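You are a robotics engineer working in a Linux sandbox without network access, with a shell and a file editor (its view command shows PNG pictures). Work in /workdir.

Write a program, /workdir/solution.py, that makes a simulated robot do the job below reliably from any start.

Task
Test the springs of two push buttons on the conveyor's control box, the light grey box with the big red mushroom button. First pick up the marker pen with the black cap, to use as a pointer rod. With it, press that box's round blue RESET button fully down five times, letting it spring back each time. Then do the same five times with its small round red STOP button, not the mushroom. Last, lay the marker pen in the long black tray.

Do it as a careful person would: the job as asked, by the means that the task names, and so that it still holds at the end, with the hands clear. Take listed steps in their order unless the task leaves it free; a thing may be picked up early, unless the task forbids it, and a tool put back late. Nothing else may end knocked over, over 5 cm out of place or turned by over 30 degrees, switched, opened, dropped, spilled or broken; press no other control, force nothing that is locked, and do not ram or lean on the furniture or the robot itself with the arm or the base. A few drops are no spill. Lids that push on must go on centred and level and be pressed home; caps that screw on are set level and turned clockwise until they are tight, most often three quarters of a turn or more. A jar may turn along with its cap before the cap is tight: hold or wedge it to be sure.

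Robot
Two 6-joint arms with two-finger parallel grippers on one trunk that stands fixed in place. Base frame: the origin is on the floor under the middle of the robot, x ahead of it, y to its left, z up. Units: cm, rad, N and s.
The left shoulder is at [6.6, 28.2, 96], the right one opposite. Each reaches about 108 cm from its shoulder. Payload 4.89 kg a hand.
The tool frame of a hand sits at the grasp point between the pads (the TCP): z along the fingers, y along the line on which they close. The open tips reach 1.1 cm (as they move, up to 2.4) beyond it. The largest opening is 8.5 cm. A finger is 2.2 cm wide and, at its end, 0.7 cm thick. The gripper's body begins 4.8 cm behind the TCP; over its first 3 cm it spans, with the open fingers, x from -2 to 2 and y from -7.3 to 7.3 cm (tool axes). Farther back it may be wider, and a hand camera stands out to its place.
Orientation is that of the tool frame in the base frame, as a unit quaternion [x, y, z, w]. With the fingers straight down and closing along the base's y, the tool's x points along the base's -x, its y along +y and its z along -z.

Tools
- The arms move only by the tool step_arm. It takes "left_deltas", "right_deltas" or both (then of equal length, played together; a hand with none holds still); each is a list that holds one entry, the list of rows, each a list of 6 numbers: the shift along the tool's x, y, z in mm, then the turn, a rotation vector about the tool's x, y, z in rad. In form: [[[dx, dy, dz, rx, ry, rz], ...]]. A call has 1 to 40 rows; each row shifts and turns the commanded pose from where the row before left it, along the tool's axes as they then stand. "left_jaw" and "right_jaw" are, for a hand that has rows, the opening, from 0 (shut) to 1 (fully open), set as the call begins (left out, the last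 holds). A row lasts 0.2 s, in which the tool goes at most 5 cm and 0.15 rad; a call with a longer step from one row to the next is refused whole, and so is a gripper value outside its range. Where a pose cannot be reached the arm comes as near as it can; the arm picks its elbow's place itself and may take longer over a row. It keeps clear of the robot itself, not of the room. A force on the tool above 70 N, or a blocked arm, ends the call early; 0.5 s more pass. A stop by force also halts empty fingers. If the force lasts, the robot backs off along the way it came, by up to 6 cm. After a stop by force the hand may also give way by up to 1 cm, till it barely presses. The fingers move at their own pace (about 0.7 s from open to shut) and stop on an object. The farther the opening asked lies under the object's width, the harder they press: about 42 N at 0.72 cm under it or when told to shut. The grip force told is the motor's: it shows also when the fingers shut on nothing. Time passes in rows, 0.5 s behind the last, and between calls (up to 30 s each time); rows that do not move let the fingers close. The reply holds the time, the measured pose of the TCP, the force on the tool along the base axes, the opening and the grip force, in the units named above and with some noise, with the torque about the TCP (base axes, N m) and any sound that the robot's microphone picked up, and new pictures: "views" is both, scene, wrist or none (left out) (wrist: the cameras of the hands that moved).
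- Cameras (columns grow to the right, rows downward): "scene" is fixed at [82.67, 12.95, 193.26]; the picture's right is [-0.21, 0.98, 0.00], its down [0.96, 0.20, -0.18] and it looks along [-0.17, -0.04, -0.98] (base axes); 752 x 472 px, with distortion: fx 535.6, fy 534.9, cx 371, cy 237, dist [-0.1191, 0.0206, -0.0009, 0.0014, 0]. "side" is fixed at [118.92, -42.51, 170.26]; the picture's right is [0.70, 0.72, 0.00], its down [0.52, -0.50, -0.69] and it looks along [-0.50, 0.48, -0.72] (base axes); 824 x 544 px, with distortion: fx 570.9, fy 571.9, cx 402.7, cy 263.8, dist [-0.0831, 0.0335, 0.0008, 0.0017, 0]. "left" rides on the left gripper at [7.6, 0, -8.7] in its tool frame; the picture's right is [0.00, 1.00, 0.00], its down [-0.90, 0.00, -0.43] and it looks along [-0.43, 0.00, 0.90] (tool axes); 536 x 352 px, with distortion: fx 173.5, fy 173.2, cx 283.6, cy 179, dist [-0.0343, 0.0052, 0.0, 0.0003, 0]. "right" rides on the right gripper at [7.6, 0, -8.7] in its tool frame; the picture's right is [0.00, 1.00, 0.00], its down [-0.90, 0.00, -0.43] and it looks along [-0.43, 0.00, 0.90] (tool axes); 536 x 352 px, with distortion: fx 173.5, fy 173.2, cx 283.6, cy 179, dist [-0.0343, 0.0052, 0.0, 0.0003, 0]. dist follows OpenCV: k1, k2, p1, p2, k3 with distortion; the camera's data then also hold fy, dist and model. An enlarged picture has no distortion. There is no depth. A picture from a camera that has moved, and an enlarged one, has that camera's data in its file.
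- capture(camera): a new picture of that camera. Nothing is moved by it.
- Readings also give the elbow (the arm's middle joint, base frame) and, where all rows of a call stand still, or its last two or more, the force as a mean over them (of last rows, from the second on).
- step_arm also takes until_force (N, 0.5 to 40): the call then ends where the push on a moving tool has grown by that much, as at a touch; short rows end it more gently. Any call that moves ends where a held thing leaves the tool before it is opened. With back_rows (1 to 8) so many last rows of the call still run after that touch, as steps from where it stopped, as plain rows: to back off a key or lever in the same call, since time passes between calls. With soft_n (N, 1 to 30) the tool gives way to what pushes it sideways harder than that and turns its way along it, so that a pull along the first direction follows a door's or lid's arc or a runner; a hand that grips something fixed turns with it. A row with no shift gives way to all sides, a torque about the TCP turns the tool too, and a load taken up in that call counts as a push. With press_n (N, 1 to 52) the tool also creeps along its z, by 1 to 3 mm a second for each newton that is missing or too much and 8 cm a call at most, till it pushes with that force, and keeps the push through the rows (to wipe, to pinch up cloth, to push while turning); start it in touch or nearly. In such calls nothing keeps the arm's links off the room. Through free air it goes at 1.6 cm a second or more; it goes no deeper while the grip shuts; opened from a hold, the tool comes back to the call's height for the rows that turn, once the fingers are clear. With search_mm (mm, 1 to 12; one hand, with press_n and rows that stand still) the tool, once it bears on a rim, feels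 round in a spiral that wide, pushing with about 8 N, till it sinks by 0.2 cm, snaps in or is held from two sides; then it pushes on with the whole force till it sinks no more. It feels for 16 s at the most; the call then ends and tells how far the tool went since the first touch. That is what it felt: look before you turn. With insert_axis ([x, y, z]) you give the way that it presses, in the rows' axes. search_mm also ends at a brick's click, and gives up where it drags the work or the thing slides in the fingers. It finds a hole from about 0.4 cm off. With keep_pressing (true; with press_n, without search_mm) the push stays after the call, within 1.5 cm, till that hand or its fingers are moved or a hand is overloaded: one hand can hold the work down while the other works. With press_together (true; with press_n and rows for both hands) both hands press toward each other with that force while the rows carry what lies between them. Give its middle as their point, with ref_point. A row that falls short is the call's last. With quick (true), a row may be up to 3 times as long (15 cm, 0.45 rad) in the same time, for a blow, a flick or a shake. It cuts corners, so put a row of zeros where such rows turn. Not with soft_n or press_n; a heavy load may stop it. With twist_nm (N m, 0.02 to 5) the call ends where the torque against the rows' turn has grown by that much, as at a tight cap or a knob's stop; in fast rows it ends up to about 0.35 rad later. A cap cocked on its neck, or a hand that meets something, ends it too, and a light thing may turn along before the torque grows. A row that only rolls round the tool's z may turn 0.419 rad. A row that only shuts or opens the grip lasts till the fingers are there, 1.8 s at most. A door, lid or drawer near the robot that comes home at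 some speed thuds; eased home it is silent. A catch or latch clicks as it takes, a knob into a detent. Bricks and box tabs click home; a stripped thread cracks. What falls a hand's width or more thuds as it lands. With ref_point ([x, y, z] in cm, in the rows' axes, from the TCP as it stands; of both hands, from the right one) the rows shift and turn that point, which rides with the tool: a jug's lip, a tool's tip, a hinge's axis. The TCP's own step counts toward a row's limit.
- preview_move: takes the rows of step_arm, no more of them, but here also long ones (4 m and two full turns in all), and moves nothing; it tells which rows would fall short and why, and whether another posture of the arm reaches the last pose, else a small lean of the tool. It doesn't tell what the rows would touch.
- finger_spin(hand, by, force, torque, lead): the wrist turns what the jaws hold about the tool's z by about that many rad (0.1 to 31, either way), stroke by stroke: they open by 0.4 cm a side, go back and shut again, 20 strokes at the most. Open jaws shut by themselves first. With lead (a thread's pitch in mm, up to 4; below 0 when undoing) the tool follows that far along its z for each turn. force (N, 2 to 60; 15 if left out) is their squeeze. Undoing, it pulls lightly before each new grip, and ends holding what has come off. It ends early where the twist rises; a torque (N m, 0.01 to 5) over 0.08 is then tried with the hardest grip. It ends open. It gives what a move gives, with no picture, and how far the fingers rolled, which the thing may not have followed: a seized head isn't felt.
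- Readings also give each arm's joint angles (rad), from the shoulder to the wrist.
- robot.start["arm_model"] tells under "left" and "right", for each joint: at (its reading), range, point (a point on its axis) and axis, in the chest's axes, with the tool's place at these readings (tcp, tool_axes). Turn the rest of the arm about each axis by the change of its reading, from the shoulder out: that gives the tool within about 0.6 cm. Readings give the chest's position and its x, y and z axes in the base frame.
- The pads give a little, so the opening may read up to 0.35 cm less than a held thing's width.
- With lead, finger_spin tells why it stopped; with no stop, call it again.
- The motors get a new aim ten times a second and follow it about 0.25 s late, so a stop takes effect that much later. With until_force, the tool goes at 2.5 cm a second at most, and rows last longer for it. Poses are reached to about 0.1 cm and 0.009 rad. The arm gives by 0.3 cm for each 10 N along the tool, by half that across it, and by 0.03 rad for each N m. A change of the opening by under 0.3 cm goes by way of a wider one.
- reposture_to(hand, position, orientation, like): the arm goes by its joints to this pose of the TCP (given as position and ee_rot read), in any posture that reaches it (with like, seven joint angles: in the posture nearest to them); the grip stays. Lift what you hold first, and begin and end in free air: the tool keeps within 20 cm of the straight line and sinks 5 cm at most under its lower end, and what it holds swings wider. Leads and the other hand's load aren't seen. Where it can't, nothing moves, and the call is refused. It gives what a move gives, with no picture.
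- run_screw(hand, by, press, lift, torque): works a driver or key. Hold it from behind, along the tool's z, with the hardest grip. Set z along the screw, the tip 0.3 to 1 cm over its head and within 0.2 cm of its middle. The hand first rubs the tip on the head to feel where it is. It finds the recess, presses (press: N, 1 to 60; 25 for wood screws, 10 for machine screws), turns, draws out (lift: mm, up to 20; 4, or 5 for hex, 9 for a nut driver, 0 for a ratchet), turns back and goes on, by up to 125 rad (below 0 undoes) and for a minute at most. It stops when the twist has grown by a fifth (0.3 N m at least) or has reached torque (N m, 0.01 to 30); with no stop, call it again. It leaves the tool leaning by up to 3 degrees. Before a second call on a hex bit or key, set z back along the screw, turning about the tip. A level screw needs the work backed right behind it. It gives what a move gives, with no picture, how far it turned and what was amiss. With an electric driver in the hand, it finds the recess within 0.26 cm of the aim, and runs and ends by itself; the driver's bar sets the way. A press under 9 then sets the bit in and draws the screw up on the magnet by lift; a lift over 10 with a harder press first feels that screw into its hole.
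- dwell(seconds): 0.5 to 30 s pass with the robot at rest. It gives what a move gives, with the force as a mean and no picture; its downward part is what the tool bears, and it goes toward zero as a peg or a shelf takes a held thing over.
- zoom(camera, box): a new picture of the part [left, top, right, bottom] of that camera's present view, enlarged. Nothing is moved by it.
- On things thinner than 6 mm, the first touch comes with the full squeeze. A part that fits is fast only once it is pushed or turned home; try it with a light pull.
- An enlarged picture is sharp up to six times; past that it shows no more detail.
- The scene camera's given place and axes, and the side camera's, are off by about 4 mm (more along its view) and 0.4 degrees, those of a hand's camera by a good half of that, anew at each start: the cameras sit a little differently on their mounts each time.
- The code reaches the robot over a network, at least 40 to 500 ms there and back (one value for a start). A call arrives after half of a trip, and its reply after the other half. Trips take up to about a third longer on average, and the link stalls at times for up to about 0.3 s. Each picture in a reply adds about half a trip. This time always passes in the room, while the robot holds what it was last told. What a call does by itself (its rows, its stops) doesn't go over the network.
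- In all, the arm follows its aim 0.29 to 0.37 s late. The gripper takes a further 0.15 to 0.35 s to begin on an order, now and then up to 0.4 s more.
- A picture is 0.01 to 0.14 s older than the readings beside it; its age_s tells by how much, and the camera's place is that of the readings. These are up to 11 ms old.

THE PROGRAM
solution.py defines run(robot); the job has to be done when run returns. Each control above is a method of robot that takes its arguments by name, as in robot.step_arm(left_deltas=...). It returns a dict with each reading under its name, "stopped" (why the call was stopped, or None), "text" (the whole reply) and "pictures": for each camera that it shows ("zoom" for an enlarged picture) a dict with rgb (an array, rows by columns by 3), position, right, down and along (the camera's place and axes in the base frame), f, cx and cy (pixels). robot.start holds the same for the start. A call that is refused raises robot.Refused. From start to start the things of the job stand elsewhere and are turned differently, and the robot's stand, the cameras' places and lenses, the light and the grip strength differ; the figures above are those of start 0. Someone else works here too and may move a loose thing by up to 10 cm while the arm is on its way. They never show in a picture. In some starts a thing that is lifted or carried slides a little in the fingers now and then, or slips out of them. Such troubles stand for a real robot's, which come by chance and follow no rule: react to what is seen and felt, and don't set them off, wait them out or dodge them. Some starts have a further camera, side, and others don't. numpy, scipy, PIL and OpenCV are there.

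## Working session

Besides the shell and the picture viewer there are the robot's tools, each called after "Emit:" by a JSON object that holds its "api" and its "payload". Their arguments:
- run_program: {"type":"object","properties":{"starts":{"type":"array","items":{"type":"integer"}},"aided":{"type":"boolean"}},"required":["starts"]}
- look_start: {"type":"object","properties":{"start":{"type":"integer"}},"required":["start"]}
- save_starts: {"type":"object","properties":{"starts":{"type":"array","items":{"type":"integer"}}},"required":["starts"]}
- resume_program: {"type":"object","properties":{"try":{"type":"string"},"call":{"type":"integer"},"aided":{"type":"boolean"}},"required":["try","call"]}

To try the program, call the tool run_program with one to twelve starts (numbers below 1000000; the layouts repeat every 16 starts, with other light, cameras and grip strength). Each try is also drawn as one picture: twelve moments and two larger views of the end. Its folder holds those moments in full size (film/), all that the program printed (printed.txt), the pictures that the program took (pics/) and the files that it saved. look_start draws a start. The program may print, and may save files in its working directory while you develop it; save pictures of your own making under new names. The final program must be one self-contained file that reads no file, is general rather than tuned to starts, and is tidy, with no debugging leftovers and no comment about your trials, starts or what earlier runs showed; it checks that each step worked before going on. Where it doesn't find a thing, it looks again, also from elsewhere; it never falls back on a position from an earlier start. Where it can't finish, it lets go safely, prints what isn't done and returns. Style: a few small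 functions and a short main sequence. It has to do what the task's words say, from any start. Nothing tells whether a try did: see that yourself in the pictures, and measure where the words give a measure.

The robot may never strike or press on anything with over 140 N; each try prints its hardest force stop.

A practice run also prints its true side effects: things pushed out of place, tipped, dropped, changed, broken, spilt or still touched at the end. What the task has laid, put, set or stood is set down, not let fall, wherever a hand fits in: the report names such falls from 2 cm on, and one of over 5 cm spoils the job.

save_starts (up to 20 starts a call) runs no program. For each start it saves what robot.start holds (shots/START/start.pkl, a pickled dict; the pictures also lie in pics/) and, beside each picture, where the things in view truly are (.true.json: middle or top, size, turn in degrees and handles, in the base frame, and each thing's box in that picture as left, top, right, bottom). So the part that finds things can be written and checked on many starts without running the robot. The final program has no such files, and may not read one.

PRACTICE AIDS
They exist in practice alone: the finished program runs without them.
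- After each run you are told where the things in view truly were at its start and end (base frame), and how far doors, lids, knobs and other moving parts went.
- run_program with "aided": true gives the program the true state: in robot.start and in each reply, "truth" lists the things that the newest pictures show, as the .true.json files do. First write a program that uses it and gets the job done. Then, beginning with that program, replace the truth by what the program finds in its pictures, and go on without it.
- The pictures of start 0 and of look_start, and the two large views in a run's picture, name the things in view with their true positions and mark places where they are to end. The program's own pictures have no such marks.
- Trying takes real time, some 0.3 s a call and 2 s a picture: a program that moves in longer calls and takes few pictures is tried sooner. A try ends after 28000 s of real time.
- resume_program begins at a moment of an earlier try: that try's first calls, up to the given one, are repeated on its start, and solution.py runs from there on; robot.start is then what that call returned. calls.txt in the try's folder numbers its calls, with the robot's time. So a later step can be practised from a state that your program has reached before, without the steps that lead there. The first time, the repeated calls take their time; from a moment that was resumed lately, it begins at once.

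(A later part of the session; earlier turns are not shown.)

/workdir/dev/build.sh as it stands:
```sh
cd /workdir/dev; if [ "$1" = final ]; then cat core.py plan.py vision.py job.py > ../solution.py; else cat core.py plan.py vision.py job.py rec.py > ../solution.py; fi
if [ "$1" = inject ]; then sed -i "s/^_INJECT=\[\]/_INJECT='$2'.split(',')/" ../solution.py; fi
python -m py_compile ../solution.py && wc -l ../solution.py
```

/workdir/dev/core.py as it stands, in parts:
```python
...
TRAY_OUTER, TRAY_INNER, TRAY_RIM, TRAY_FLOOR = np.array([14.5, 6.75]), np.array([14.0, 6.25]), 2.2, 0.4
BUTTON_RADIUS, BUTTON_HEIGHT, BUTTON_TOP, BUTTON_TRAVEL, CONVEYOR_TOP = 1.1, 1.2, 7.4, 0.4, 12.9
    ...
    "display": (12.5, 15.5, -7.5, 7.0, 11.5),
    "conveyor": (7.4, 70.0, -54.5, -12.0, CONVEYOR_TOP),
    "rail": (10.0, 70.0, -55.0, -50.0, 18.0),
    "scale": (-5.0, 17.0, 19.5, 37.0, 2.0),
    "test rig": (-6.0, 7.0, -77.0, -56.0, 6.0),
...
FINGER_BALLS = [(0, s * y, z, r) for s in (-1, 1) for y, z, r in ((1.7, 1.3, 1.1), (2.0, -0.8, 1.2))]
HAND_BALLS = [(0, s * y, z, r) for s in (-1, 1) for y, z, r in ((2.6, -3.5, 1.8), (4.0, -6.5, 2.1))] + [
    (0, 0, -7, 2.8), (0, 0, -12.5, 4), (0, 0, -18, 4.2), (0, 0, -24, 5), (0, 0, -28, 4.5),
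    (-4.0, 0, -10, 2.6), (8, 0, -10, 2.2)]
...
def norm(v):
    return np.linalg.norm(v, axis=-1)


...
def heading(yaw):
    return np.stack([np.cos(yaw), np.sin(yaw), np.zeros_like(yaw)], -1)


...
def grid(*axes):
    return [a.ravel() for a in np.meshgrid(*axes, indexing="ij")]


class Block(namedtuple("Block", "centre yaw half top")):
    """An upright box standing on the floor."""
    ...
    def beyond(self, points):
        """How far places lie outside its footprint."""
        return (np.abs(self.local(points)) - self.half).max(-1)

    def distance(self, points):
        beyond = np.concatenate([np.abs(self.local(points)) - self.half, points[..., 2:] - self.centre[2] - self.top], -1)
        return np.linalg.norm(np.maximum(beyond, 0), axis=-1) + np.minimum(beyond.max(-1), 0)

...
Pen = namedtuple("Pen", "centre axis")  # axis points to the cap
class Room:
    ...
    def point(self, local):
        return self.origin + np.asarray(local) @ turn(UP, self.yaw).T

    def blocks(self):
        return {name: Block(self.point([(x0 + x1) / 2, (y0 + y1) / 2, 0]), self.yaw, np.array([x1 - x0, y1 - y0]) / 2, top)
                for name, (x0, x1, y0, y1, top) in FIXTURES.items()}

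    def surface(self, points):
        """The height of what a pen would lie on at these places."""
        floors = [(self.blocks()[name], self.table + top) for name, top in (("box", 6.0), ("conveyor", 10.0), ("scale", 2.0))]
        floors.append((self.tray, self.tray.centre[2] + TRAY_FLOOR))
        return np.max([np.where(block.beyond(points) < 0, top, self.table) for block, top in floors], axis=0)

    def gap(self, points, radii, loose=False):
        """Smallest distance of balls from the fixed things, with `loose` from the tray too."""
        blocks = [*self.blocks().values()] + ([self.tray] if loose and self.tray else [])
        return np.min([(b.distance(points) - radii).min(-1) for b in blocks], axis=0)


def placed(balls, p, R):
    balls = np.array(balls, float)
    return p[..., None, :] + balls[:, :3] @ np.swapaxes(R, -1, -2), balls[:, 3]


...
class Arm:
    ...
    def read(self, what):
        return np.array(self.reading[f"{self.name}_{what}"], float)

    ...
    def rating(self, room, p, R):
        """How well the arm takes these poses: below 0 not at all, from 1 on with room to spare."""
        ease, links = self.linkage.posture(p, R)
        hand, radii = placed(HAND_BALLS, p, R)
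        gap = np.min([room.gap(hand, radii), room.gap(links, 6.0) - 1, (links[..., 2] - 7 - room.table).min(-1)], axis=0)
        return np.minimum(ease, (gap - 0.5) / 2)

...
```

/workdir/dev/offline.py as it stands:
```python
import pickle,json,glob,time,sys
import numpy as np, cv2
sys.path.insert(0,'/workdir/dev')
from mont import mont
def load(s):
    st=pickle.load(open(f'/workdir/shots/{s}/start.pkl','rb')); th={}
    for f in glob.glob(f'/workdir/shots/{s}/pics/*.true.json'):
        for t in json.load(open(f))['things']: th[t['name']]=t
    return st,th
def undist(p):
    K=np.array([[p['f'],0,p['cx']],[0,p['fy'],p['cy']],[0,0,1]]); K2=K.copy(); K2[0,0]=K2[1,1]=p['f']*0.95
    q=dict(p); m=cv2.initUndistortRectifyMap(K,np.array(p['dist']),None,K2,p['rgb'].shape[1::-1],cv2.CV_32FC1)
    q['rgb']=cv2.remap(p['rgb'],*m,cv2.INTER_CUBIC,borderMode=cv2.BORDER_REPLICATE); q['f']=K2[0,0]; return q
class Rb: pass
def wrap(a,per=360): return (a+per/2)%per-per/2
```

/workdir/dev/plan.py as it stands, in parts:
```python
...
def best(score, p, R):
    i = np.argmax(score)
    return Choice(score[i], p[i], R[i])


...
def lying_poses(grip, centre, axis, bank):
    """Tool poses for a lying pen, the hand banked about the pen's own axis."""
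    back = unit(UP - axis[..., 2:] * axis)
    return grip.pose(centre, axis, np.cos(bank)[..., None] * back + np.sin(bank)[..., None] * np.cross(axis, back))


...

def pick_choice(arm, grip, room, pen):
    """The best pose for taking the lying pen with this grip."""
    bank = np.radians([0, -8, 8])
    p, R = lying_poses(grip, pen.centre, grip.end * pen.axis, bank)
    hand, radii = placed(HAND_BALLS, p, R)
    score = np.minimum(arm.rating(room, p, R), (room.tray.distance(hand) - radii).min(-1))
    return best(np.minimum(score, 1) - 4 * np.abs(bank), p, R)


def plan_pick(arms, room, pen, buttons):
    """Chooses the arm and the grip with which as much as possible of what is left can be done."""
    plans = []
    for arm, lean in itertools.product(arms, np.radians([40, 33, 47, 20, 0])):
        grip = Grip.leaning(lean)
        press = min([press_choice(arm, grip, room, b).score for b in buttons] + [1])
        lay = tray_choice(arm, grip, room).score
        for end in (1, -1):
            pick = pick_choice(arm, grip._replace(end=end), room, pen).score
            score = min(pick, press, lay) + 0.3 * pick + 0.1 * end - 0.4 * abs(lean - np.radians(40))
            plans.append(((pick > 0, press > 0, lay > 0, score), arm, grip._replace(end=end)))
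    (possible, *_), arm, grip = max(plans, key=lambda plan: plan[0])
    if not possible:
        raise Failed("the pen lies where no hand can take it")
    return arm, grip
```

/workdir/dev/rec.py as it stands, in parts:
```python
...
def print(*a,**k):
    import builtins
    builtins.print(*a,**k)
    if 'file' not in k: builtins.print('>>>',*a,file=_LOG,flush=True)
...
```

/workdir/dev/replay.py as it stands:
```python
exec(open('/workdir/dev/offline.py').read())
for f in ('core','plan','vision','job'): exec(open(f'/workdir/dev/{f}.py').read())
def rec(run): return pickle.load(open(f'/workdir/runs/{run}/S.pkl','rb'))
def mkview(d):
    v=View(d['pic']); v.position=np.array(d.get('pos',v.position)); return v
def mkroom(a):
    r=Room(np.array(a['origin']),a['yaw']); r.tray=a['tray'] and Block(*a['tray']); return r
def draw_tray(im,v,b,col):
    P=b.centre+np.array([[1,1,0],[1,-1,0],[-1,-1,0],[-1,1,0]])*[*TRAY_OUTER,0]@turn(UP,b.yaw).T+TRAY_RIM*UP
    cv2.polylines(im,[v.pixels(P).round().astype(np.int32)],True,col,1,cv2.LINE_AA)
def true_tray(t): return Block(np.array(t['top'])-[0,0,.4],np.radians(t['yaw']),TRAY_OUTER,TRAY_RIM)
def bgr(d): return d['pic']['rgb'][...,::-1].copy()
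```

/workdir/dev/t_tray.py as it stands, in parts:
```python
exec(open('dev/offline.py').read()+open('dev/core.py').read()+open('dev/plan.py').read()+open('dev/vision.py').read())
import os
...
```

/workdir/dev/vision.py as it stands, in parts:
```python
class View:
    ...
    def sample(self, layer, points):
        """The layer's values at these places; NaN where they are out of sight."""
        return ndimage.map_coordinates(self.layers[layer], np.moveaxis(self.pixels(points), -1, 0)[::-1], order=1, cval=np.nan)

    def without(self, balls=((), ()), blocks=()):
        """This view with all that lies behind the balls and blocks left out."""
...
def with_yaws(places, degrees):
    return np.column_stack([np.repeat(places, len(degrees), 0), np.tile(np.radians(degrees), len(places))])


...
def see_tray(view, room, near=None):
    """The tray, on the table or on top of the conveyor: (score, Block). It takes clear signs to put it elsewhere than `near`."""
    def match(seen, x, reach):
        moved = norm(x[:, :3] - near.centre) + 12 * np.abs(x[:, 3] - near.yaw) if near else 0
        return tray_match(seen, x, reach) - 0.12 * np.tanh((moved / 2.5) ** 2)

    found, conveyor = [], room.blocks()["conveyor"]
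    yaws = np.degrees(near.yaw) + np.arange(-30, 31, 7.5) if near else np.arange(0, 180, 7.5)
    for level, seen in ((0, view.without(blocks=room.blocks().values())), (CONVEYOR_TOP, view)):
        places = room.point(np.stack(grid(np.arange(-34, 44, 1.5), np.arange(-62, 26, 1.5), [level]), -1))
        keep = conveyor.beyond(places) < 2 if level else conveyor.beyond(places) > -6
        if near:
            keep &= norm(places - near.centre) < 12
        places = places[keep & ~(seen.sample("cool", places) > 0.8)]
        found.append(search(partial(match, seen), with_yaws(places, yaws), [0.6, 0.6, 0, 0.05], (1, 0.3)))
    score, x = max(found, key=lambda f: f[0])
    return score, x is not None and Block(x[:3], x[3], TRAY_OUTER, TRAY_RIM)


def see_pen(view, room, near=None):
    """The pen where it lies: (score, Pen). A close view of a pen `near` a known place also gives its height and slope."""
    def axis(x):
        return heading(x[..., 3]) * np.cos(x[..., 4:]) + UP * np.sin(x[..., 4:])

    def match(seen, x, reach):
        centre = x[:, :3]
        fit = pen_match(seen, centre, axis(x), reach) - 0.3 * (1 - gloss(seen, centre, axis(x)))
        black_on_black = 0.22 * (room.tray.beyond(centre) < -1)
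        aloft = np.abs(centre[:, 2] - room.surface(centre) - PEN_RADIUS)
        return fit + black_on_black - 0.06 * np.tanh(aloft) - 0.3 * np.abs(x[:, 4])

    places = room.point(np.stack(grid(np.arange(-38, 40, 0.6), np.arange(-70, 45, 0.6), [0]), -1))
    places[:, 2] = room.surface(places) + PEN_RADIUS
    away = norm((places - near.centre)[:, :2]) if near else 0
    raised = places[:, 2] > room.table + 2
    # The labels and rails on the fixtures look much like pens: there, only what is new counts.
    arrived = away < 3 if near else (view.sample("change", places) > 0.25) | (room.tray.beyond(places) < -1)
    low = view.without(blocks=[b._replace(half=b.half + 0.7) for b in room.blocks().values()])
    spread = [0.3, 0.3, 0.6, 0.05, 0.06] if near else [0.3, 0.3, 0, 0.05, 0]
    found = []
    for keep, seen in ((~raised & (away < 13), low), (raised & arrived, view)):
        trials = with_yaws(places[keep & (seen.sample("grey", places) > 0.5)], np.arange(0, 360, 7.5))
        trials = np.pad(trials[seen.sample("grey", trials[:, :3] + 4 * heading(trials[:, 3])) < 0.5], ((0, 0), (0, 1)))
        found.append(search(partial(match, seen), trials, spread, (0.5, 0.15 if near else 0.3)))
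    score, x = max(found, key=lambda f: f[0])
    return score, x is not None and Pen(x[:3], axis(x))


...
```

View /workdir/start0/pics/000_scene.png

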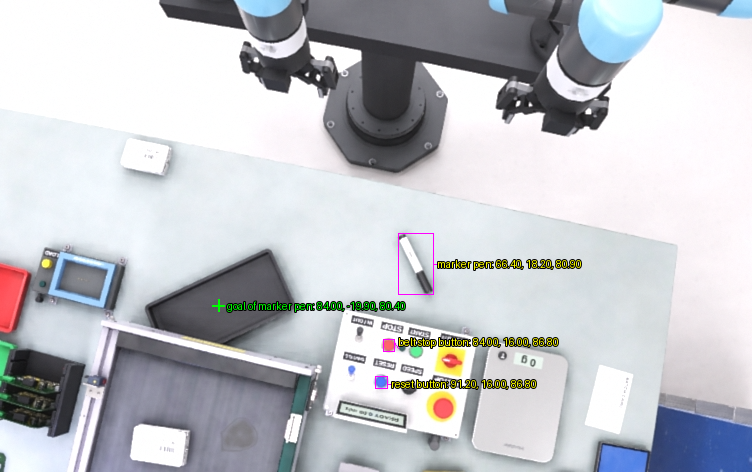

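View /workdir/start0/pics/000_side.png

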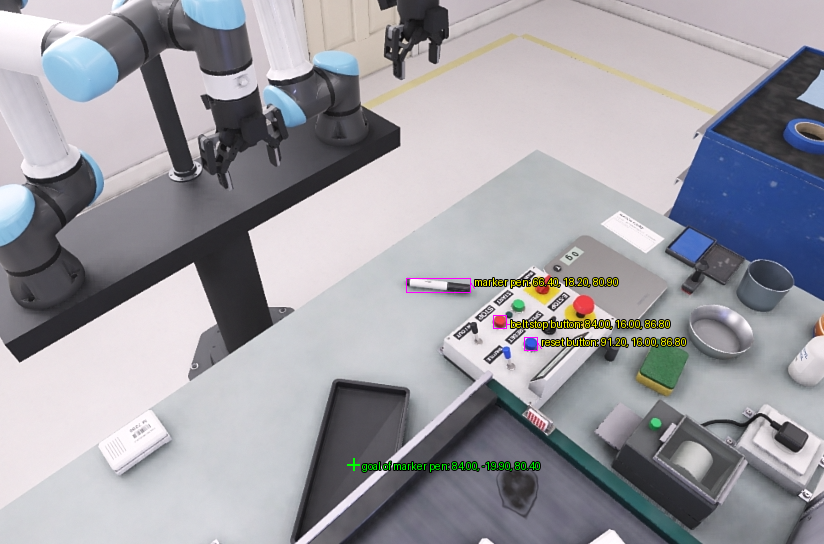

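```bash
cd /workdir; python - <<'E'
import re
s=open('dev/vision.py').read()
old=s[s.index("    for level, seen in ((0, view.without(blocks=room.blocks().values()))"):s.index("def see_pen(")]
new='''    for level, seen in ((0, view.without(blocks=room.blocks().values())), (CONVEYOR_TOP, view)):
        places = room.point(np.stack(grid(np.arange(-34, 44, 1.5), np.arange(-62, 26, 1.5), [level]), -1))
        keep = conveyor.beyond(places) < 2 if level else conveyor.beyond(places) > -6
        if near:
            keep &= norm(places - near.centre) < 12
        places = places[keep & ~(seen.sample("cool", places) > 0.8)]
        found.append(search(partial(match, seen), with_yaws(places, yaws), [0.6, 0.6, 0, 0.05], (1, 0.3)))
    low, high = found
    score, x = high if high[0] > low[0] + 0.13 else low  # the belt between its rails looks rather like a tray
    return score, x is not None and Block(x[:3], x[3], TRAY_OUTER, TRAY_RIM)


'''
s=s.replace(old,new)
open('dev/vision.py','w').write(s)
E
cat > dev/t12.py <<'E'
exec(open('/workdir/dev/replay.py').read())
T=pickle.load(open('/workdir/dev/trays.pkl','rb'))[int(sys.argv[1])::2]
_s=search; L=[]
def search(*a):
    r=_s(*a); L.append(r[0]); return r
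for r,d in T:
    v=mkview(d); room=mkroom(d['args'][0]); t=true_tray(d['truth']['black parts tray']); top=t.centre[2]>85
    L.clear(); sc,b=see_tray(v,room)
    e=norm(b.centre-t.centre); a=(np.degrees(b.yaw-t.yaw)+90)%180-90
    print(f"{r} {d['cam']} top={int(top)} low {L[0]:.2f} high {L[1]:.2f} err {e:.1f} {a:.1f}", 'BAD' if e>2.5 or abs(a)>6 else '', flush=True)
E
(OMP_NUM_THREADS=1 python dev/t12.py 0 > /tmp/a0.txt & OMP_NUM_THREADS=1 python dev/t12.py 1 > /tmp/a1.txt; wait); cat /tmp/a0.txt /tmp/a1.txt | awk '{d=$7-$5; print d, $0}' | sort -g | awk '($4=="top=1") || $1>-0.2 || /BAD/'; cat /tmp/a0.txt /tmp/a1.txt | wc -l
```

```text
-0.19 012_start0 side top=0 low 0.64 high 0.45 err 0.1 0.6 
-0.18 013_start12 scene top=0 low 0.58 high 0.40 err 0.9 -0.9 
-0.18 015_start24 scene top=0 low 0.47 high 0.29 err 0.9 0.4 
-0.16 shot15 scene top=0 low 0.52 high 0.36 err 0.9 0.4 
-0.16 shot47 scene top=0 low 0.60 high 0.44 err 0.5 -0.7 
-0.15 014_start15 scene top=0 low 0.53 high 0.38 err 0.3 -1.1 
-0.15 015_start27 scene top=0 low 0.68 high 0.53 err 0.4 0.0 
-0.12 013_start7 scene top=0 low 0.60 high 0.48 err 0.1 -0.2 
-0.11 013_start15 scene top=0 low 0.55 high 0.44 err 0.4 -1.2 
-0.11 014_start12 scene top=0 low 0.53 high 0.42 err 0.6 -1.2 
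-0.11 shot63 scene top=0 low 0.53 high 0.42 err 1.0 -0.7 
-0.09 shot31 scene top=0 low 0.52 high 0.43 err 1.1 -0.2 
-0.07 shot63 side top=0 low 0.52 high 0.45 err 0.4 0.4 
-0.02 016_start31 scene top=0 low 0.55 high 0.53 err 0.5 -0.4 
0.02 shot15 side top=0 low 0.46 high 0.48 err 0.5 1.9 
0.04 shot79 side top=0 low 0.48 high 0.52 err 0.4 1.6 
0.08 016_start31 scene top=0 low 0.46 high 0.54 err 0.5 -0.0 
0.24 015_start19 scene top=1 low 0.22 high 0.46 err 0.5 -0.5 
0.25 shot35 scene top=1 low 0.17 high 0.42 err 1.1 -0.2 
0.26 shot19 scene top=1 low 0.20 high 0.46 err 0.6 -0.4 
0.28 shot9 side top=1 low 0.31 high 0.59 err 0.4 0.3 
0.29 012_start3 scene top=1 low 0.14 high 0.43 err 0.9 -0.4 
0.29 shot25 side top=1 low 0.37 high 0.66 err 0.8 2.5 
0.3 014_start3 scene top=1 low 0.13 high 0.43 err 0.7 -0.5 
0.3 shot19 side top=1 low 0.23 high 0.53 err 0.9 0.9 
0.3 shot25 scene top=1 low 0.28 high 0.58 err 0.8 0.2 
0.3 shot57 side top=1 low 0.24 high 0.54 err 0.8 -1.9 
0.31 shot3 scene top=1 low 0.13 high 0.44 err 1.1 -0.9 
0.32 shot51 side top=1 low 0.17 high 0.49 err 0.5 -0.3 
0.33 shot73 side top=1 low 0.27 high 0.60 err 0.8 -0.3 
0.34 shot51 scene top=1 low 0.15 high 0.49 err 0.6 -0.3 
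0.35 shot67 scene top=1 low 0.05 high 0.40 err 1.0 -2.3 
0.36 shot41 scene top=1 low 0.26 high 0.62 err 0.3 -0.2 
0.37 016_start35 scene top=1 low 0.18 high 0.55 err 0.6 -0.3 
0.37 shot3 side top=1 low 0.20 high 0.57 err 0.5 0.9 
0.37 shot67 side top=1 low 0.20 high 0.57 err 1.2 -0.1 
0.38 shot35 side top=1 low 0.15 high 0.53 err 0.7 -0.5 
0.39 015_start25 scene top=1 low 0.26 high 0.65 err 0.5 -0.0 
0.39 shot57 scene top=1 low 0.29 high 0.68 err 0.5 0.1 
0.4 012_start3 side top=1 low 0.19 high 0.59 err 0.9 -0.3 
0.43 013_start9 scene top=1 low 0.28 high 0.71 err 0.4 0.2 
0.43 shot9 scene top=1 low 0.24 high 0.67 err 0.5 0.1 
0.44 shot41 side top=1 low 0.30 high 0.74 err 0.2 -0.8 
0.45 shot73 scene top=1 low 0.22 high 0.67 err 0.2 -0.7 
75
```

```bash
cd /workdir; sed -i 's/high\[0\] > low\[0\] + 0.13/high[0] > low[0] + 0.16/' dev/vision.py; grep -n -A22 INJECTED runs/016_start30/log.txt | cut -c1-230; ls runs/016_start30 runs/016_start30/pics | head -60
```

```text
11:>>> INJECTED carry 0.48 [76.59, 15.72, 104.53] 0.0
12->>> Trying again: the pen slipped out of the fingers
13-#20 see_tray scene 0.73 err [-0.31, 0.12, -0.43] 0.3 at [67.6, -22.7, 79.6] 62 (7.0s)
14-#21 see_pen scene 0.64 err [0.07, 0.32, -1.33] -1.7 pitch 0.0 true [82.2, 19.5, 87.8] -112.0 57 at [82.3, 19.8, 86.5] [-0.4, -0.92, 0.0] (11.0s)
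15-  #22 t=114.1 left 24 {'left_jaw': 0.47058823529411764} p=[82.09, 19.32, 95.3] F=[-0.4, 0.3, -0.1] w=4.0   [82.2, 19.5, 87.8] 
16-#23 see_pen left 0.67 err [-0.02, -0.1, -0.39] -0.5 pitch 5.3 true [82.2, 19.5, 87.8] -112.0 57 at [82.2, 19.4, 87.4] [-0.38, -0.92, 0.09] (1.9s)
17-  #25 t=121.8 left 34 {'until_force': 4} p=[81.98, 18.95, 90.42] F=[-1.6, -0.9, 0.3] w=4.0  stopped in row 16 (left hand): the force on the tool changed [82.2, 19.5, 87.8] 
18->>> Trying again: the fingers met something above the pen
19-#28 see_tray scene 0.74 err [-0.31, 0.13, -0.43] 0.3 at [67.6, -22.7, 79.6] 62 (5.0s)
20-#29 see_pen scene 0.64 err [0.07, 0.32, -1.33] -1.7 pitch 0.0 true [82.2, 19.5, 87.8] -112.0 57 at [82.3, 19.8, 86.5] [-0.4, -0.92, 0.0] (8.0s)
21-  #30 t=152.4 left 24 {'left_jaw': 0.47058823529411764} p=[82.03, 19.26, 95.26] F=[0.9, 0.9, 0.1] w=4.0   [82.2, 19.5, 87.8] 
22-#31 see_pen left 0.68 err [-0.0, -0.11, -0.42] -0.5 pitch 5.8 true [82.2, 19.5, 87.8] -112.0 57 at [82.2, 19.4, 87.4] [-0.38, -0.92, 0.1] (3.3s)
23-  #33 t=161.5 left 34 {'until_force': 4} p=[81.87, 18.85, 90.31] F=[-0.6, -0.6, 0.0] w=4.0  stopped in row 17 (left hand): the force on the tool changed [82.2, 19.5, 87.8] 
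24->>> Trying again: the fingers met something above the pen
25-#36 see_tray scene 0.74 err [-0.31, 0.13, -0.43] 0.3 at [67.6, -22.7, 79.6] 62 (5.9s)
26-#37 see_pen scene 0.64 err [0.07, 0.32, -1.33] -1.7 pitch 0.0 true [82.2, 19.5, 87.8] -112.0 57 at [82.3, 19.8, 86.5] [-0.4, -0.92, 0.0] (10.1s)
27-  #38 t=191.6 left 24 {'left_jaw': 0.47058823529411764} p=[82.08, 19.36, 95.01] F=[-0.5, -0.4, 0.5] w=4.0   [82.2, 19.5, 87.8] 
28-#39 see_pen left 0.66 err [0.0, -0.12, -0.38] -0.5 pitch 5.4 true [82.2, 19.5, 87.8] -112.0 57 at [82.2, 19.4, 87.4] [-0.38, -0.92, 0.09] (5.9s)
29-  #41 t=200.1 left 34 {'until_force': 4} p=[82.01, 18.91, 90.45] F=[-0.4, -0.2, 0.8] w=4.0  stopped in row 15 (left hand): the force on the tool changed [82.2, 19.5, 87.8] 
30->>> Trying again: the fingers met something above the pen
31-#44 see_tray scene 0.73 err [-0.31, 0.13, -0.43] 0.3 at [67.6, -22.7, 79.6] 62 (4.6s)
32-#45 see_pen scene 0.64 err [0.07, 0.32, -1.33] -1.7 pitch 0.0 true [82.2, 19.5, 87.8] -112.0 57 at [82.3, 19.8, 86.5] [-0.4, -0.92, 0.0] (8.3s)
33-  #46 t=230.4 left 24 {'left_jaw': 0.47058823529411764} p=[82.02, 19.15, 95.33] F=[-0.8, -0.9, -0.1] w=4.0   [82.2, 19.5, 87.8] 
runs/016_start30:
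S.pkl
calls.txt
film
film.png
log.txt
pics
printed.txt
solution.py

runs/016_start30/pics:
000_left.json
000_left.png
000_right.json
000_right.png
000_scene.json
000_scene.png
000_side.json
000_side.png
004_zoom.json
004_zoom.png
007_zoom.json
007_zoom.png
010_zoom.json
010_zoom.png
013_zoom.json
013_zoom.png
014_zoom.json
014_zoom.png
018_zoom.json
018_zoom.png
024_zoom.json
024_zoom.png
033_zoom.json
033_zoom.png
034_zoom.json
034_zoom.png
038_zoom.json
038_zoom.png
045_zoom.json
045_zoom.png
046_zoom.json
046_zoom.png
049_zoom.json
049_zoom.png
055_zoom.json
055_zoom.png
056_zoom.json
056_zoom.png
060_zoom.json
060_zoom.png
066_zoom.json
066_zoom.png
067_zoom.json
067_zoom.png
070_zoom.json
070_zoom.png
076_zoom.json
076_zoom.png
077_zoom.json
```

```bash
cd /workdir; cat dev/sumlog.py; python dev/sumlog.py 016 | cut -c1-260
```

```text
import sys,re,glob
for run in sys.argv[1:]:
  for d in sorted(glob.glob(f'/workdir/runs/{run}_start*'),key=lambda p:int(p.split('start')[-1])):
    L=open(d+'/log.txt').read().splitlines()
    sc=lambda k:[float(l.split()[3]) for l in L if l.startswith('#') and l.split()[1]==k]
    g=[l for l in L if 'see_grip' in l]
    sl=[float(re.search(r'slide (\S+)',l)[1]) for l in g]; ln=[float(re.search(r'lean (\S+)',l)[1]) for l in g]
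    pr=[l for l in L if 'press_n' in l]
    print(d.split('/')[-1],'box',sc('see_box'),'tray',sc('see_tray'),'pen',sc('see_pen'),f"grip {min(sc('see_grip') or [0])} slide {min(sl or [0])}..{max(sl or [0])} lean {min(ln or [0])}..{max(ln or [0])}",g and g[0].split()[2],g and g[0][-13:-7],'presses',len(pr),'clicks',sum('click' in l for l in pr))
    for i,l in enumerate(L):
        if l.startswith('>>>') and 'Done' not in l: print('     ',L[i-1][:170]); print('     ',l[:120])
016_start28 box [0.9, 0.91, 0.81] tray [0.57, 0.57, 0.26, 0.56] pen [0.69, 0.71, 0.71, 0.7, 0.6] grip 0.29 slide 0.21..0.34 lean 38.3..38.9 right  end 1 presses 10 clicks 10
        #18 t=74.4 right 4 {'right_jaw': 0.32941176470588235} p=[49.81, 26.71, 82.84] F=[0.2, 0.2, -0.4] w=2.8   [53.4, 30.3, 80.9] 
      >>> Trying again: the fingers did not close on the pen
        #56 t=169.0 right 7 {'press_n': 9} p=[79.47, 20.9, 94.81] F=[-0.6, 0.0, 8.4] w=1.69 click  [81.2, 21.0, 93.7] [0.4, -0.0]
      >>> INJECTED press 0.48 [79.62, 20.8, 95.23] 1.65
016_start29 box [0.73, 0.85, 0.77] tray [0.69, 0.45, 0.69] pen [0.7, 0.61, 0.67] grip 0.31 slide 0.15..0.79 lean 29.8..39.8 left  end 1 presses 10 clicks 10
        #62 t=137.8 left 7 {'press_n': 9} p=[82.29, 10.86, 94.65] F=[-1.0, 1.5, 8.2] w=1.69 click  [84.0, 11.0, 93.7] [-0.0, 0.4]
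      >>> INJECTED press 0.87 [82.33, 10.83, 95.6] 1.68
016_start30 box [0.74, 0.88, 0.8] tray [0.74, 0.73, 0.74, 0.74, 0.73, 0.73, 0.73, 0.73, 0.73, 0.73] pen [0.57, 0.68, 0.64, 0.67, 0.64, 0.68, 0.64, 0.66, 0.64, 0.67, 0.64, 0.68, 0.64, 0.67, 0.64, 0.67, 0.64, 0.67, 0.64, 0.68] grip 0.35 slide -0.01..-0.01 lean 4
      #17 see_grip left 0.35 err along -0.05 back -0.07 y -0.15 tilt est 0.2 true 0 yaw -58.0 | slide -0.01 lean 40.6 end 1 (2.0s)
      >>> INJECTED carry 0.48 [76.59, 15.72, 104.53] 0.0
      >>> INJECTED carry 0.48 [76.59, 15.72, 104.53] 0.0
      >>> Trying again: the pen slipped out of the fingers
        #25 t=121.8 left 34 {'until_force': 4} p=[81.98, 18.95, 90.42] F=[-1.6, -0.9, 0.3] w=4.0  stopped in row 16 (left hand): the force on the tool changed [82.2, 19.5, 87.8
      >>> Trying again: the fingers met something above the pen
        #33 t=161.5 left 34 {'until_force': 4} p=[81.87, 18.85, 90.31] F=[-0.6, -0.6, 0.0] w=4.0  stopped in row 17 (left hand): the force on the tool changed [82.2, 19.5, 87.8
      >>> Trying again: the fingers met something above the pen
        #41 t=200.1 left 34 {'until_force': 4} p=[82.01, 18.91, 90.45] F=[-0.4, -0.2, 0.8] w=4.0  stopped in row 15 (left hand): the force on the tool changed [82.2, 19.5, 87.8
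      >>> Trying again: the fingers met something above the pen
        #49 t=239.3 left 34 {'until_force': 4} p=[81.95, 18.8, 90.34] F=[-1.1, -0.6, -0.3] w=4.0  stopped in row 16 (left hand): the force on the tool changed [82.2, 19.5, 87.8
      >>> Trying again: the fingers met something above the pen
        #57 t=277.1 left 34 {'until_force': 4} p=[81.95, 18.89, 90.4] F=[-2.0, 0.0, -0.6] w=4.0  stopped in row 16 (left hand): the force on the tool changed [82.2, 19.5, 87.8]
      >>> Trying again: the fingers met something above the pen
        #65 t=314.2 left 34 {'until_force': 4} p=[81.88, 18.78, 90.2] F=[-0.8, -0.4, 0.9] w=4.0  stopped in row 13 (left hand): the force on the tool changed [82.2, 19.5, 87.8]
      >>> Trying again: the fingers met something above the pen
        #74 t=351.0 left 34 {'until_force': 4} p=[81.93, 18.84, 90.3] F=[-1.3, -0.4, 0.0] w=4.0  stopped in row 16 (left hand): the force on the tool changed [82.2, 19.5, 87.8]
      >>> Trying again: the fingers met something above the pen
        #82 t=390.1 left 34 {'until_force': 4} p=[82.03, 18.92, 90.46] F=[-0.8, -0.9, -0.5] w=4.0  stopped in row 15 (left hand): the force on the tool changed [82.2, 19.5, 87.
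      >>> Trying again: the fingers met something above the pen
        #90 t=431.2 left 34 {'until_force': 4} p=[81.93, 18.81, 90.33] F=[-1.2, -1.1, -0.2] w=4.0  stopped in row 17 (left hand): the force on the tool changed [82.2, 19.5, 87.
      >>> Trying again: the fingers met something above the pen
      >>> Trying again: the fingers met something above the pen
      >>> Not done: presses left ['RESET', 'RESET', 'RESET', 'RESET', 'RESET', 'STOP', 'STOP', 'STOP', 'STOP', 'STOP']; the pe
016_start31 box [0.87, 0.9, 0.84] tray [0.55, 0.54, 0.3, 0.55, 0.56, 0.55, 0.56, 0.55, 0.55, 0.55] pen [0.67, 0.77, 0.39, 0.3, 0.42, 0.45, 0.56, 0.72, 0.71, 0.71, 0.71, 0.71, 0.71, 0.71] grip 0.22 slide -0.1..0.08 lean 36.6..41.3 left  end 1 presses 10 clicks 
        #76 t=165.0 left 7 {'press_n': 9} p=[82.22, 10.81, 94.53] F=[0.4, 0.9, 9.0] w=1.66 click  [83.9, 11.0, 93.7] [-0.0, 0.4]
      >>> INJECTED tray 0.84 [84.7, -15.42, 100.9] 0.01
      >>> INJECTED tray 0.84 [84.7, -15.42, 100.9] 0.01
      >>> Trying again: the pen slipped out of the fingers
        #104 t=286.5 right 31 {'until_force': 3} p=[98.72, -19.38, 94.11] F=[-0.6, -0.1, -0.8] w=1.69   [99.2, -18.8, 92.6] 
      >>> Trying again: the pen did not come to rest where it should
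        #106 t=291.1 right 23 {} p=[91.95, -19.75, 102.48] F=[1.0, -0.6, 0.1] w=0.01 thud stopped in row 10 (right hand): the held thing left the tool [102.2, -19.3, 90.8] 
      >>> Trying again: the pen slipped out of the fingers
      #109 see_pen scene 0.72 err [-0.07, -0.07, -0.28] -0.1 pitch -0.0 true [102.2, -19.3, 90.8] 79.0 54 at [102.1, -19.4, 90.5] [0.19, 0.98, -0.0] (4.9s)
      >>> Trying again: the pen lies where no hand can take it
      #111 see_pen scene 0.71 err [-0.08, -0.07, -0.28] -0.1 pitch -0.0 true [102.2, -19.3, 90.8] 79.0 54 at [102.1, -19.4, 90.5] [0.19, 0.98, -0.0] (3.9s)
      >>> Trying again: the pen lies where no hand can take it
      #113 see_pen scene 0.71 err [-0.07, -0.07, -0.28] -0.1 pitch 0.0 true [102.2, -19.3, 90.8] 79.0 54 at [102.1, -19.4, 90.5] [0.19, 0.98, 0.0] (9.5s)
      >>> Trying again: the pen lies where no hand can take it
      #115 see_pen scene 0.71 err [-0.07, -0.07, -0.28] -0.1 pitch 0.0 true [102.2, -19.3, 90.8] 79.0 54 at [102.1, -19.4, 90.5] [0.19, 0.98, 0.0] (6.0s)
      >>> Trying again: the pen lies where no hand can take it
      #117 see_pen scene 0.71 err [-0.08, -0.07, -0.28] -0.1 pitch -0.0 true [102.2, -19.3, 90.8] 79.0 54 at [102.1, -19.4, 90.5] [0.19, 0.98, -0.0] (6.0s)
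      >>> Trying again: the pen lies where no hand can take it
      #119 see_pen scene 0.71 err [-0.07, -0.07, -0.28] -0.2 pitch -0.0 true [102.2, -19.3, 90.8] 79.0 54 at [102.1, -19.4, 90.5] [0.19, 0.98, -0.0] (4.5s)
      >>> Trying again: the pen lies where no hand can take it
      #121 see_pen scene 0.71 err [-0.07, -0.07, -0.28] -0.1 pitch -0.0 true [102.2, -19.3, 90.8] 79.0 54 at [102.1, -19.4, 90.5] [0.19, 0.98, -0.0] (5.7s)
      >>> Trying again: the pen lies where no hand can take it
      >>> Trying again: the pen lies where no hand can take it
      >>> Not done: presses left []; the pen was not seen to lie in the tray.
016_start32 box [0.86, 0.86, 0.8] tray [0.74, 0.35, 0.74] pen [0.76, 0.76, 0.65] grip 0.32 slide -0.3..0.23 lean 38.4..42.1 left  end 1 presses 10 clicks 10
        #26 t=93.5 left 7 {'press_n': 9} p=[89.54, 15.76, 94.69] F=[-0.5, -0.1, 10.5] w=1.7 click  [91.3, 15.9, 93.7] [0.4, -0.0]
      >>> INJECTED press 0.02 [89.65, 15.81, 94.72] 1.68
016_start33 box [0.81, 0.89, 0.84] tray [0.74, 0.74, 0.62, 0.75] pen [0.77, 0.71, 0.76, 0.7, 0.68] grip 0.25 slide 0.05..0.72 lean 38.7..40.9 left end -1 presses 10 clicks 10
        #15 t=62.8 left 34 {'until_force': 4} p=[65.45, 20.91, 84.19] F=[-0.1, 0.0, 0.8] w=4.01  stopped in row 14 (left hand): the force on the tool changed [70.8, 21.9, 80.9]
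      >>> Trying again: the fingers met something above the pen
        #75 t=190.0 left 7 {'press_n': 9} p=[82.22, 15.79, 94.73] F=[-0.4, 1.1, 8.8] w=1.68 click  [84.0, 15.7, 93.8] [-0.0, 0.4]
      >>> INJECTED press 0.91 [82.38, 15.77, 95.65] 1.7
016_start34 box [0.82, 0.85, 0.79] tray [0.6, 0.6, 0.6, 0.6, 0.6, 0.6, 0.6, 0.6, 0.6, 0.6] pen [0.59, 0.71, 0.34, 0.33, 0.2, 0.28, 0.3, 0.42, 0.31, 0.34, 0.25, 0.31, 0.38, 0.38, 0.33, 0.34, 0.3, 0.33, 0.37, 0.4, 0.31, 0.34, 0.31, 0.35, 0.39, 0.37, 0.34, 0.34, 
      #18 see_grip left 0.36 err along 0.29 back -0.05 y -0.15 tilt est 0.5 true 0 yaw 69.0 | slide 0.12 lean 39.7 end 1 (1.0s)
      >>> INJECTED carry 0.66 [82.14, 19.7, 102.88] 0.0
      >>> INJECTED carry 0.66 [82.14, 19.7, 102.88] 0.0
      >>> Trying again: the pen slipped out of the fingers
      #34 see_pen right 0.42 err [3.21, -47.9, -1.96] -26.5 pitch -0.0 true [83.7, 20.5, 92.7] -7.0 90 at [86.9, -27.4, 90.7] [0.83, -0.55, -0.0] (6.8s)
      >>> Trying again: the pen was not found
      #49 see_pen right 0.38 err [2.17, 4.18, -5.96] -108.2 pitch 0.0 true [83.7, 20.5, 92.7] -7.0 90 at [85.9, 24.7, 86.7] [-0.43, -0.91, 0.0] (3.4s)
      >>> Trying again: the pen was not found
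      #64 see_pen right 0.40 err [2.22, 4.24, -5.96] -108.7 pitch -0.0 true [83.7, 20.5, 92.7] -7.0 90 at [85.9, 24.7, 86.7] [-0.43, -0.9, -0.0] (5.8s)
      >>> Trying again: the pen was not found
      #79 see_pen right 0.37 err [28.12, 9.62, -11.96] -70.9 pitch 0.0 true [83.7, 20.5, 92.7] -7.0 90 at [111.8, 30.1, 80.7] [0.21, -0.98, 0.0] (4.3s)
      >>> Trying again: the pen was not found
      #94 see_pen right 0.39 err [27.97, 9.46, -11.96] -70.3 pitch -0.0 true [83.7, 20.5, 92.7] -7.0 90 at [111.7, 30.0, 80.7] [0.22, -0.98, -0.0] (5.1s)
      >>> Trying again: the pen was not found
      #109 see_pen right 0.37 err [2.14, 4.15, -5.96] -108.4 pitch -0.0 true [83.7, 20.5, 92.7] -7.0 90 at [85.8, 24.7, 86.7] [-0.43, -0.9, -0.0] (6.9s)
      >>> Trying again: the pen was not found
      #124 see_pen right 0.38 err [2.12, 4.12, -5.96] -108.2 pitch 0.0 true [83.7, 20.5, 92.7] -7.0 90 at [85.8, 24.6, 86.7] [-0.43, -0.9, 0.0] (6.5s)
      >>> Trying again: the pen was not found
      #139 see_pen right 0.39 err [27.94, 9.43, -11.96] -70.0 pitch 0.0 true [83.7, 20.5, 92.7] -7.0 90 at [111.6, 29.9, 80.7] [0.22, -0.97, 0.0] (5.7s)
      >>> Trying again: the pen was not found
      #154 see_pen right 0.39 err [27.89, 9.41, -11.96] -70.0 pitch 0.0 true [83.7, 20.5, 92.7] -7.0 90 at [111.6, 29.9, 80.7] [0.23, -0.97, 0.0] (5.1s)
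      >>> Trying again: the pen was not found
      >>> Trying again: the pen was not found
      >>> Not done: presses left ['RESET', 'RESET', 'RESET', 'RESET', 'RESET', 'STOP', 'STOP', 'STOP', 'STOP', 'STOP']; the pe
016_start35 box [0.85, 0.87, 0.8] tray [0.55, 0.55, 0.47, 0.55, 0.43, 0.55] pen [0.76, 0.7, 0.49, 0.45, 0.49, 0.47, 0.49, 0.48, 0.45, 0.69] grip 0.23 slide 0.14..0.27 lean 34.5..40.7 right  end 1 presses 10 clicks 10
        #66 t=141.7 right 7 {'press_n': 9} p=[77.17, 20.97, 94.73] F=[-0.5, -0.5, 8.5] w=1.69 click  [78.8, 21.1, 93.7] [-0.0, 0.4]
      >>> INJECTED tray 0.56 [87.99, -0.2, 102.41] 0.02
      >>> INJECTED tray 0.56 [87.99, -0.2, 102.41] 0.02
      >>> Trying again: the pen slipped out of the fingers
        #76 t=191.8 right 34 {'until_force': 4} p=[87.17, -3.1, 94.92] F=[-0.4, -0.3, 1.4] w=4.01  stopped in row 19 (right hand): the force on the tool change [87.7, -2.4, 93.
      >>> Trying again: the fingers met something above the pen
        #84 t=228.1 right 34 {'until_force': 4} p=[87.29, -3.18, 94.96] F=[0.6, -0.5, 0.3] w=4.01  stopped in row 19 (right hand): the force on the tool change [87.7, -2.4, 93.
      >>> Trying again: the fingers met something above the pen
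```

```bash
cd /workdir; grep -A40 INJECTED runs/016_start35/log.txt | cut -c1-200; grep -n "see_pen" runs/016_start30/log.txt | head -4 | cut -c1-60
```

```text
>>> INJECTED tray 0.56 [87.99, -0.2, 102.41] 0.02
>>> Trying again: the pen slipped out of the fingers
#71 see_tray scene 0.55 err [-0.2, 0.54, 0.24] -0.4 at [95.9, -14.1, 93.0] 76 (5.9s)
#72 see_pen scene 0.49 err [-0.26, -0.45, -2.26] -4.8 pitch -0.0 true [87.7, -2.4, 93.3] 81.0 145 at [87.4, -2.8, 91.0] [0.24, 0.97, -0.0] (7.2s)
  #73 t=181.4 right 28 {'right_jaw': 0.47058823529411764} p=[87.22, -3.44, 99.92] F=[-0.6, 0.2, 0.0] w=4.01   [87.7, -2.4, 93.3] 
#74 see_pen right 0.45 err [-0.44, -0.29, -1.17] -0.1 pitch -8.3 true [87.7, -2.4, 93.3] 81.0 145 at [87.3, -2.7, 92.1] [0.16, 0.98, -0.15] (7.4s)
  #76 t=191.8 right 34 {'until_force': 4} p=[87.17, -3.1, 94.92] F=[-0.4, -0.3, 1.4] w=4.01  stopped in row 19 (right hand): the force on the tool change [87.7, -2.4, 93.3] 
>>> Trying again: the fingers met something above the pen
#79 see_tray scene 0.47 err [0.56, 0.35, 0.24] -0.2 at [96.7, -14.3, 93.0] 76 (7.1s)
#80 see_pen scene 0.49 err [-0.24, -0.45, -2.26] -4.5 pitch -0.0 true [87.7, -2.4, 93.3] 81.0 145 at [87.5, -2.8, 91.0] [0.23, 0.97, -0.0] (9.4s)
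  #81 t=218.0 right 28 {'right_jaw': 0.47058823529411764} p=[87.24, -3.27, 99.81] F=[-0.3, 0.1, 0.0] w=4.01   [87.7, -2.4, 93.3] 
#82 see_pen right 0.47 err [-0.4, -0.29, -1.03] -0.4 pitch -6.5 true [87.7, -2.4, 93.3] 81.0 145 at [87.3, -2.7, 92.3] [0.16, 0.98, -0.11] (5.5s)
  #84 t=228.1 right 34 {'until_force': 4} p=[87.29, -3.18, 94.96] F=[0.6, -0.5, 0.3] w=4.01  stopped in row 19 (right hand): the force on the tool change [87.7, -2.4, 93.3] 
>>> Trying again: the fingers met something above the pen
#87 see_tray scene 0.55 err [-0.2, 0.55, 0.24] -0.3 at [95.9, -14.1, 93.0] 76 (13.3s)
#88 see_pen scene 0.49 err [-0.24, -0.45, -2.26] -4.5 pitch -0.0 true [87.7, -2.4, 93.3] 81.0 145 at [87.5, -2.8, 91.0] [0.23, 0.97, -0.0] (8.3s)
  #89 t=254.8 right 28 {'right_jaw': 0.47058823529411764} p=[86.96, -3.2, 99.74] F=[-0.6, -0.3, -0.1] w=4.01   [87.7, -2.4, 93.3] 
#90 see_pen right 0.48 err [-0.33, -0.12, -0.25] -0.8 pitch -0.1 true [87.7, -2.4, 93.3] 81.0 145 at [87.4, -2.5, 93.1] [0.17, 0.99, -0.0] (2.5s)
  #91 t=261.2 right 5 {'right_jaw': 0.47058823529411764} p=[87.36, -3.36, 101.86] F=[-0.6, 0.4, 0.6] w=4.01   [87.7, -2.4, 93.3] 
#92 see_pen right 0.45 err [-0.37, -0.13, -0.31] -0.3 pitch 0.0 true [87.7, -2.4, 93.3] 81.0 145 at [87.3, -2.5, 93.0] [0.16, 0.99, 0.0] (5.1s)
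  #95 t=273.0 right 34 {'until_force': 4} p=[87.38, -3.38, 94.99] F=[0.0, 0.0, 1.4] w=4.01  stopped in row 24 (right hand): the force on the tool change [87.7, -2.4, 93.3] 
  #97 t=276.4 right 4 {'right_jaw': 0.0} p=[87.37, -3.36, 95.2] F=[-0.2, 0.1, 1.0] w=1.72   [87.4, -2.4, 93.3] 
#98 see_grip right 0.23 err along -0.17 back 0.00 y 0.12 tilt est 1.8 true 145 yaw 81.0 | slide 0.27 lean 34.5 end 1 (0.8s)
#101 see_tray right 0.43 err [-0.18, 0.05, 0.24] -0.4 at [95.9, -14.5, 93.0] 76 (1.6s)
  #104 t=292.1 right 31 {'until_force': 3} p=[95.59, -14.67, 95.89] F=[-0.5, -0.4, 0.4] w=1.72  stopped in row 26 (right hand): the force on the tool change [96.0, -13.7, 94.0] 
  #105 t=293.8 right 4 {'right_jaw': 0.32941176470588235} p=[95.68, -14.67, 96.24] F=[-0.6, 0.0, -0.7] w=2.75   [96.1, -13.7, 93.9] 
#108 see_tray scene 0.55 err [-0.2, 0.55, 0.24] -0.3 at [95.9, -14.0, 93.0] 76 (5.2s)
#109 see_pen scene 0.69 err [-0.07, 0.4, 0.44] 3.1 pitch -0.0 true [96.1, -13.7, 93.9] 64.0 143 at [96.0, -13.3, 94.3] [0.39, 0.92, -0.0] (6.7s)
>>> Done.
5:#10 see_pen scene 0.57 err [0.18, -0.03, -0.43] -0.2 pitch
7:#12 see_pen left 0.68 err [0.03, -0.02, -0.43] -0.2 pitch 
14:#21 see_pen scene 0.64 err [0.07, 0.32, -1.33] -1.7 pitch
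16:#23 see_pen left 0.67 err [-0.02, -0.1, -0.39] -0.5 pitch
```

View /workdir/runs/016_start30/pics/038_zoom.png

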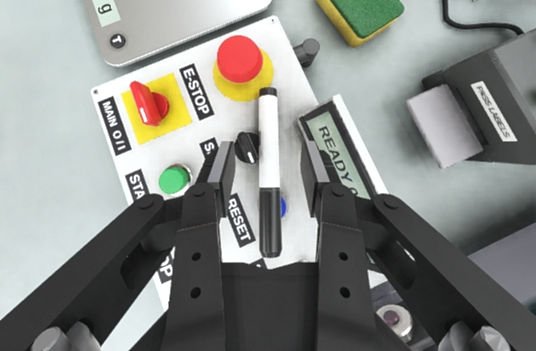

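```bash
cd /workdir; python - <<'E'
s=open('dev/core.py').read()
s=s.replace('''    "conveyor": (7.4, 70.0, -54.5, -12.0, CONVEYOR_TOP),
    "rail": (10.0, 70.0, -55.0, -50.0, 18.0),
''','''    "conveyor": (7.4, 70.0, -54.5, -12.0, 10.0),
    "end guard": (7.4, 11.5, -54.5, -12.0, CONVEYOR_TOP),
    "near rail": (7.4, 70.0, -15.0, -12.0, CONVEYOR_TOP),
    "far rail": (10.0, 70.0, -55.0, -50.0, 18.0),
''')
old=s[s.index("        floors = [(self.blocks()[name]"):s.index("    def gap(self")]
s=s.replace(old,'''        floors = [self.blocks()[name] for name in ("box", "conveyor", "end guard", "near rail", "scale")]
        floors.append(self.tray._replace(top=TRAY_FLOOR))
        return np.max([np.where(b.beyond(points) < 0, b.centre[2] + b.top, self.table) for b in floors], axis=0)

''')
open('dev/core.py','w').write(s)
s=open('dev/plan.py').read()
old=s[s.index("def pick_choice"):s.index("def plan_pick")]
s=s.replace(old,'''def pick_choice(arm, grip, room, pen):
    """The best pose for taking the lying pen with this grip, off its middle where the fingers are cramped there."""
    bank, slide = grid(np.radians([0, -8, 8]), np.arange(-2, 2.1, 0.5))
    p, R = lying_poses(grip, pen.centre + np.outer(slide, pen.axis), grip.end * pen.axis, bank)
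    hand, radii = placed(HAND_BALLS, p, R)
    score = np.minimum(arm.rating(room, p, R), (room.tray.distance(hand) - radii).min(-1))
    cramped = np.maximum(0.3 - room.gap(*placed(FINGER_BALLS, p, R)), 0)
    return best(np.minimum(score, 1) - 4 * np.abs(bank) - 0.1 * np.abs(slide) - 0.3 * cramped, p, R)


''')
open('dev/plan.py','w').write(s)
E
cat > dev/t13.py <<'E'
exec(open('/workdir/dev/replay.py').read())
class RB: pass
st,_=load(0); rb=RB(); rb.start=st
arms=[Arm(rb,'left'),Arm(rb,'right')]
import time
for run,idx in (('016_start30',3),('016_start31',-1),('016_start35',4),('015_start16',1),('015_start17',1),('015_start18',1),('015_start19',1)):
    S=[d for d in rec(run) if d['fn']=='see_pen']; d=S[idx]; room=mkroom(d['args'][0]); t=d['truth']['marker pen']
    pen=Pen(np.array(t['centre']),heading(np.radians(t['yaw'])))
    t0=time.time()
    try:
        arm,grip=plan_pick(arms,room,pen,{'RESET','STOP'}); c=pick_choice(arm,grip,room,pen)
        sl=(c.p+c.R@grip.centre-pen.centre)@pen.axis
        print(run,t['centre'],arm.name,'lean',np.degrees(np.arcsin(grip.axis[2])).round(),'end',grip.end,'score',round(c.score,2),'slide',round(sl,2),'gap',room.gap(*placed(FINGER_BALLS,c.p,c.R)).round(2),round(time.time()-t0,1))
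    except Failed as e: print(run,e)
E
python dev/t13.py
```

```text
016_start30 [82.2, 19.5, 87.8] left lean 40.0 end -1 score 0.57 slide 2.0 gap 0.39 3.8
016_start31 the pen lies where no hand can take it
016_start35 [87.7, -2.4, 93.3] right lean 40.0 end 1 score 0.89 slide 0.0 gap -0.07 2.3
015_start16 [66.4, 18.2, 80.9] left lean 40.0 end 1 score 1.0 slide 0.0 gap 10.6 3.7
015_start17 [64.7, 20.6, 80.9] left lean 40.0 end 1 score 1.0 slide 0.0 gap 10.75 4.4
015_start18 [47.8, 2.3, 80.9] left lean 40.0 end 1 score 1.0 slide 0.0 gap 24.88 2.9
015_start19 [65.2, -28.5, 80.9] right lean 40.0 end 1 score 1.0 slide 0.0 gap 8.78 1.9
```

```bash
cd /workdir; sh dev/build.sh; grep -n "^_INJECT" solution.py
```

```text
934 ../solution.py
865:_INJECT=[]
```

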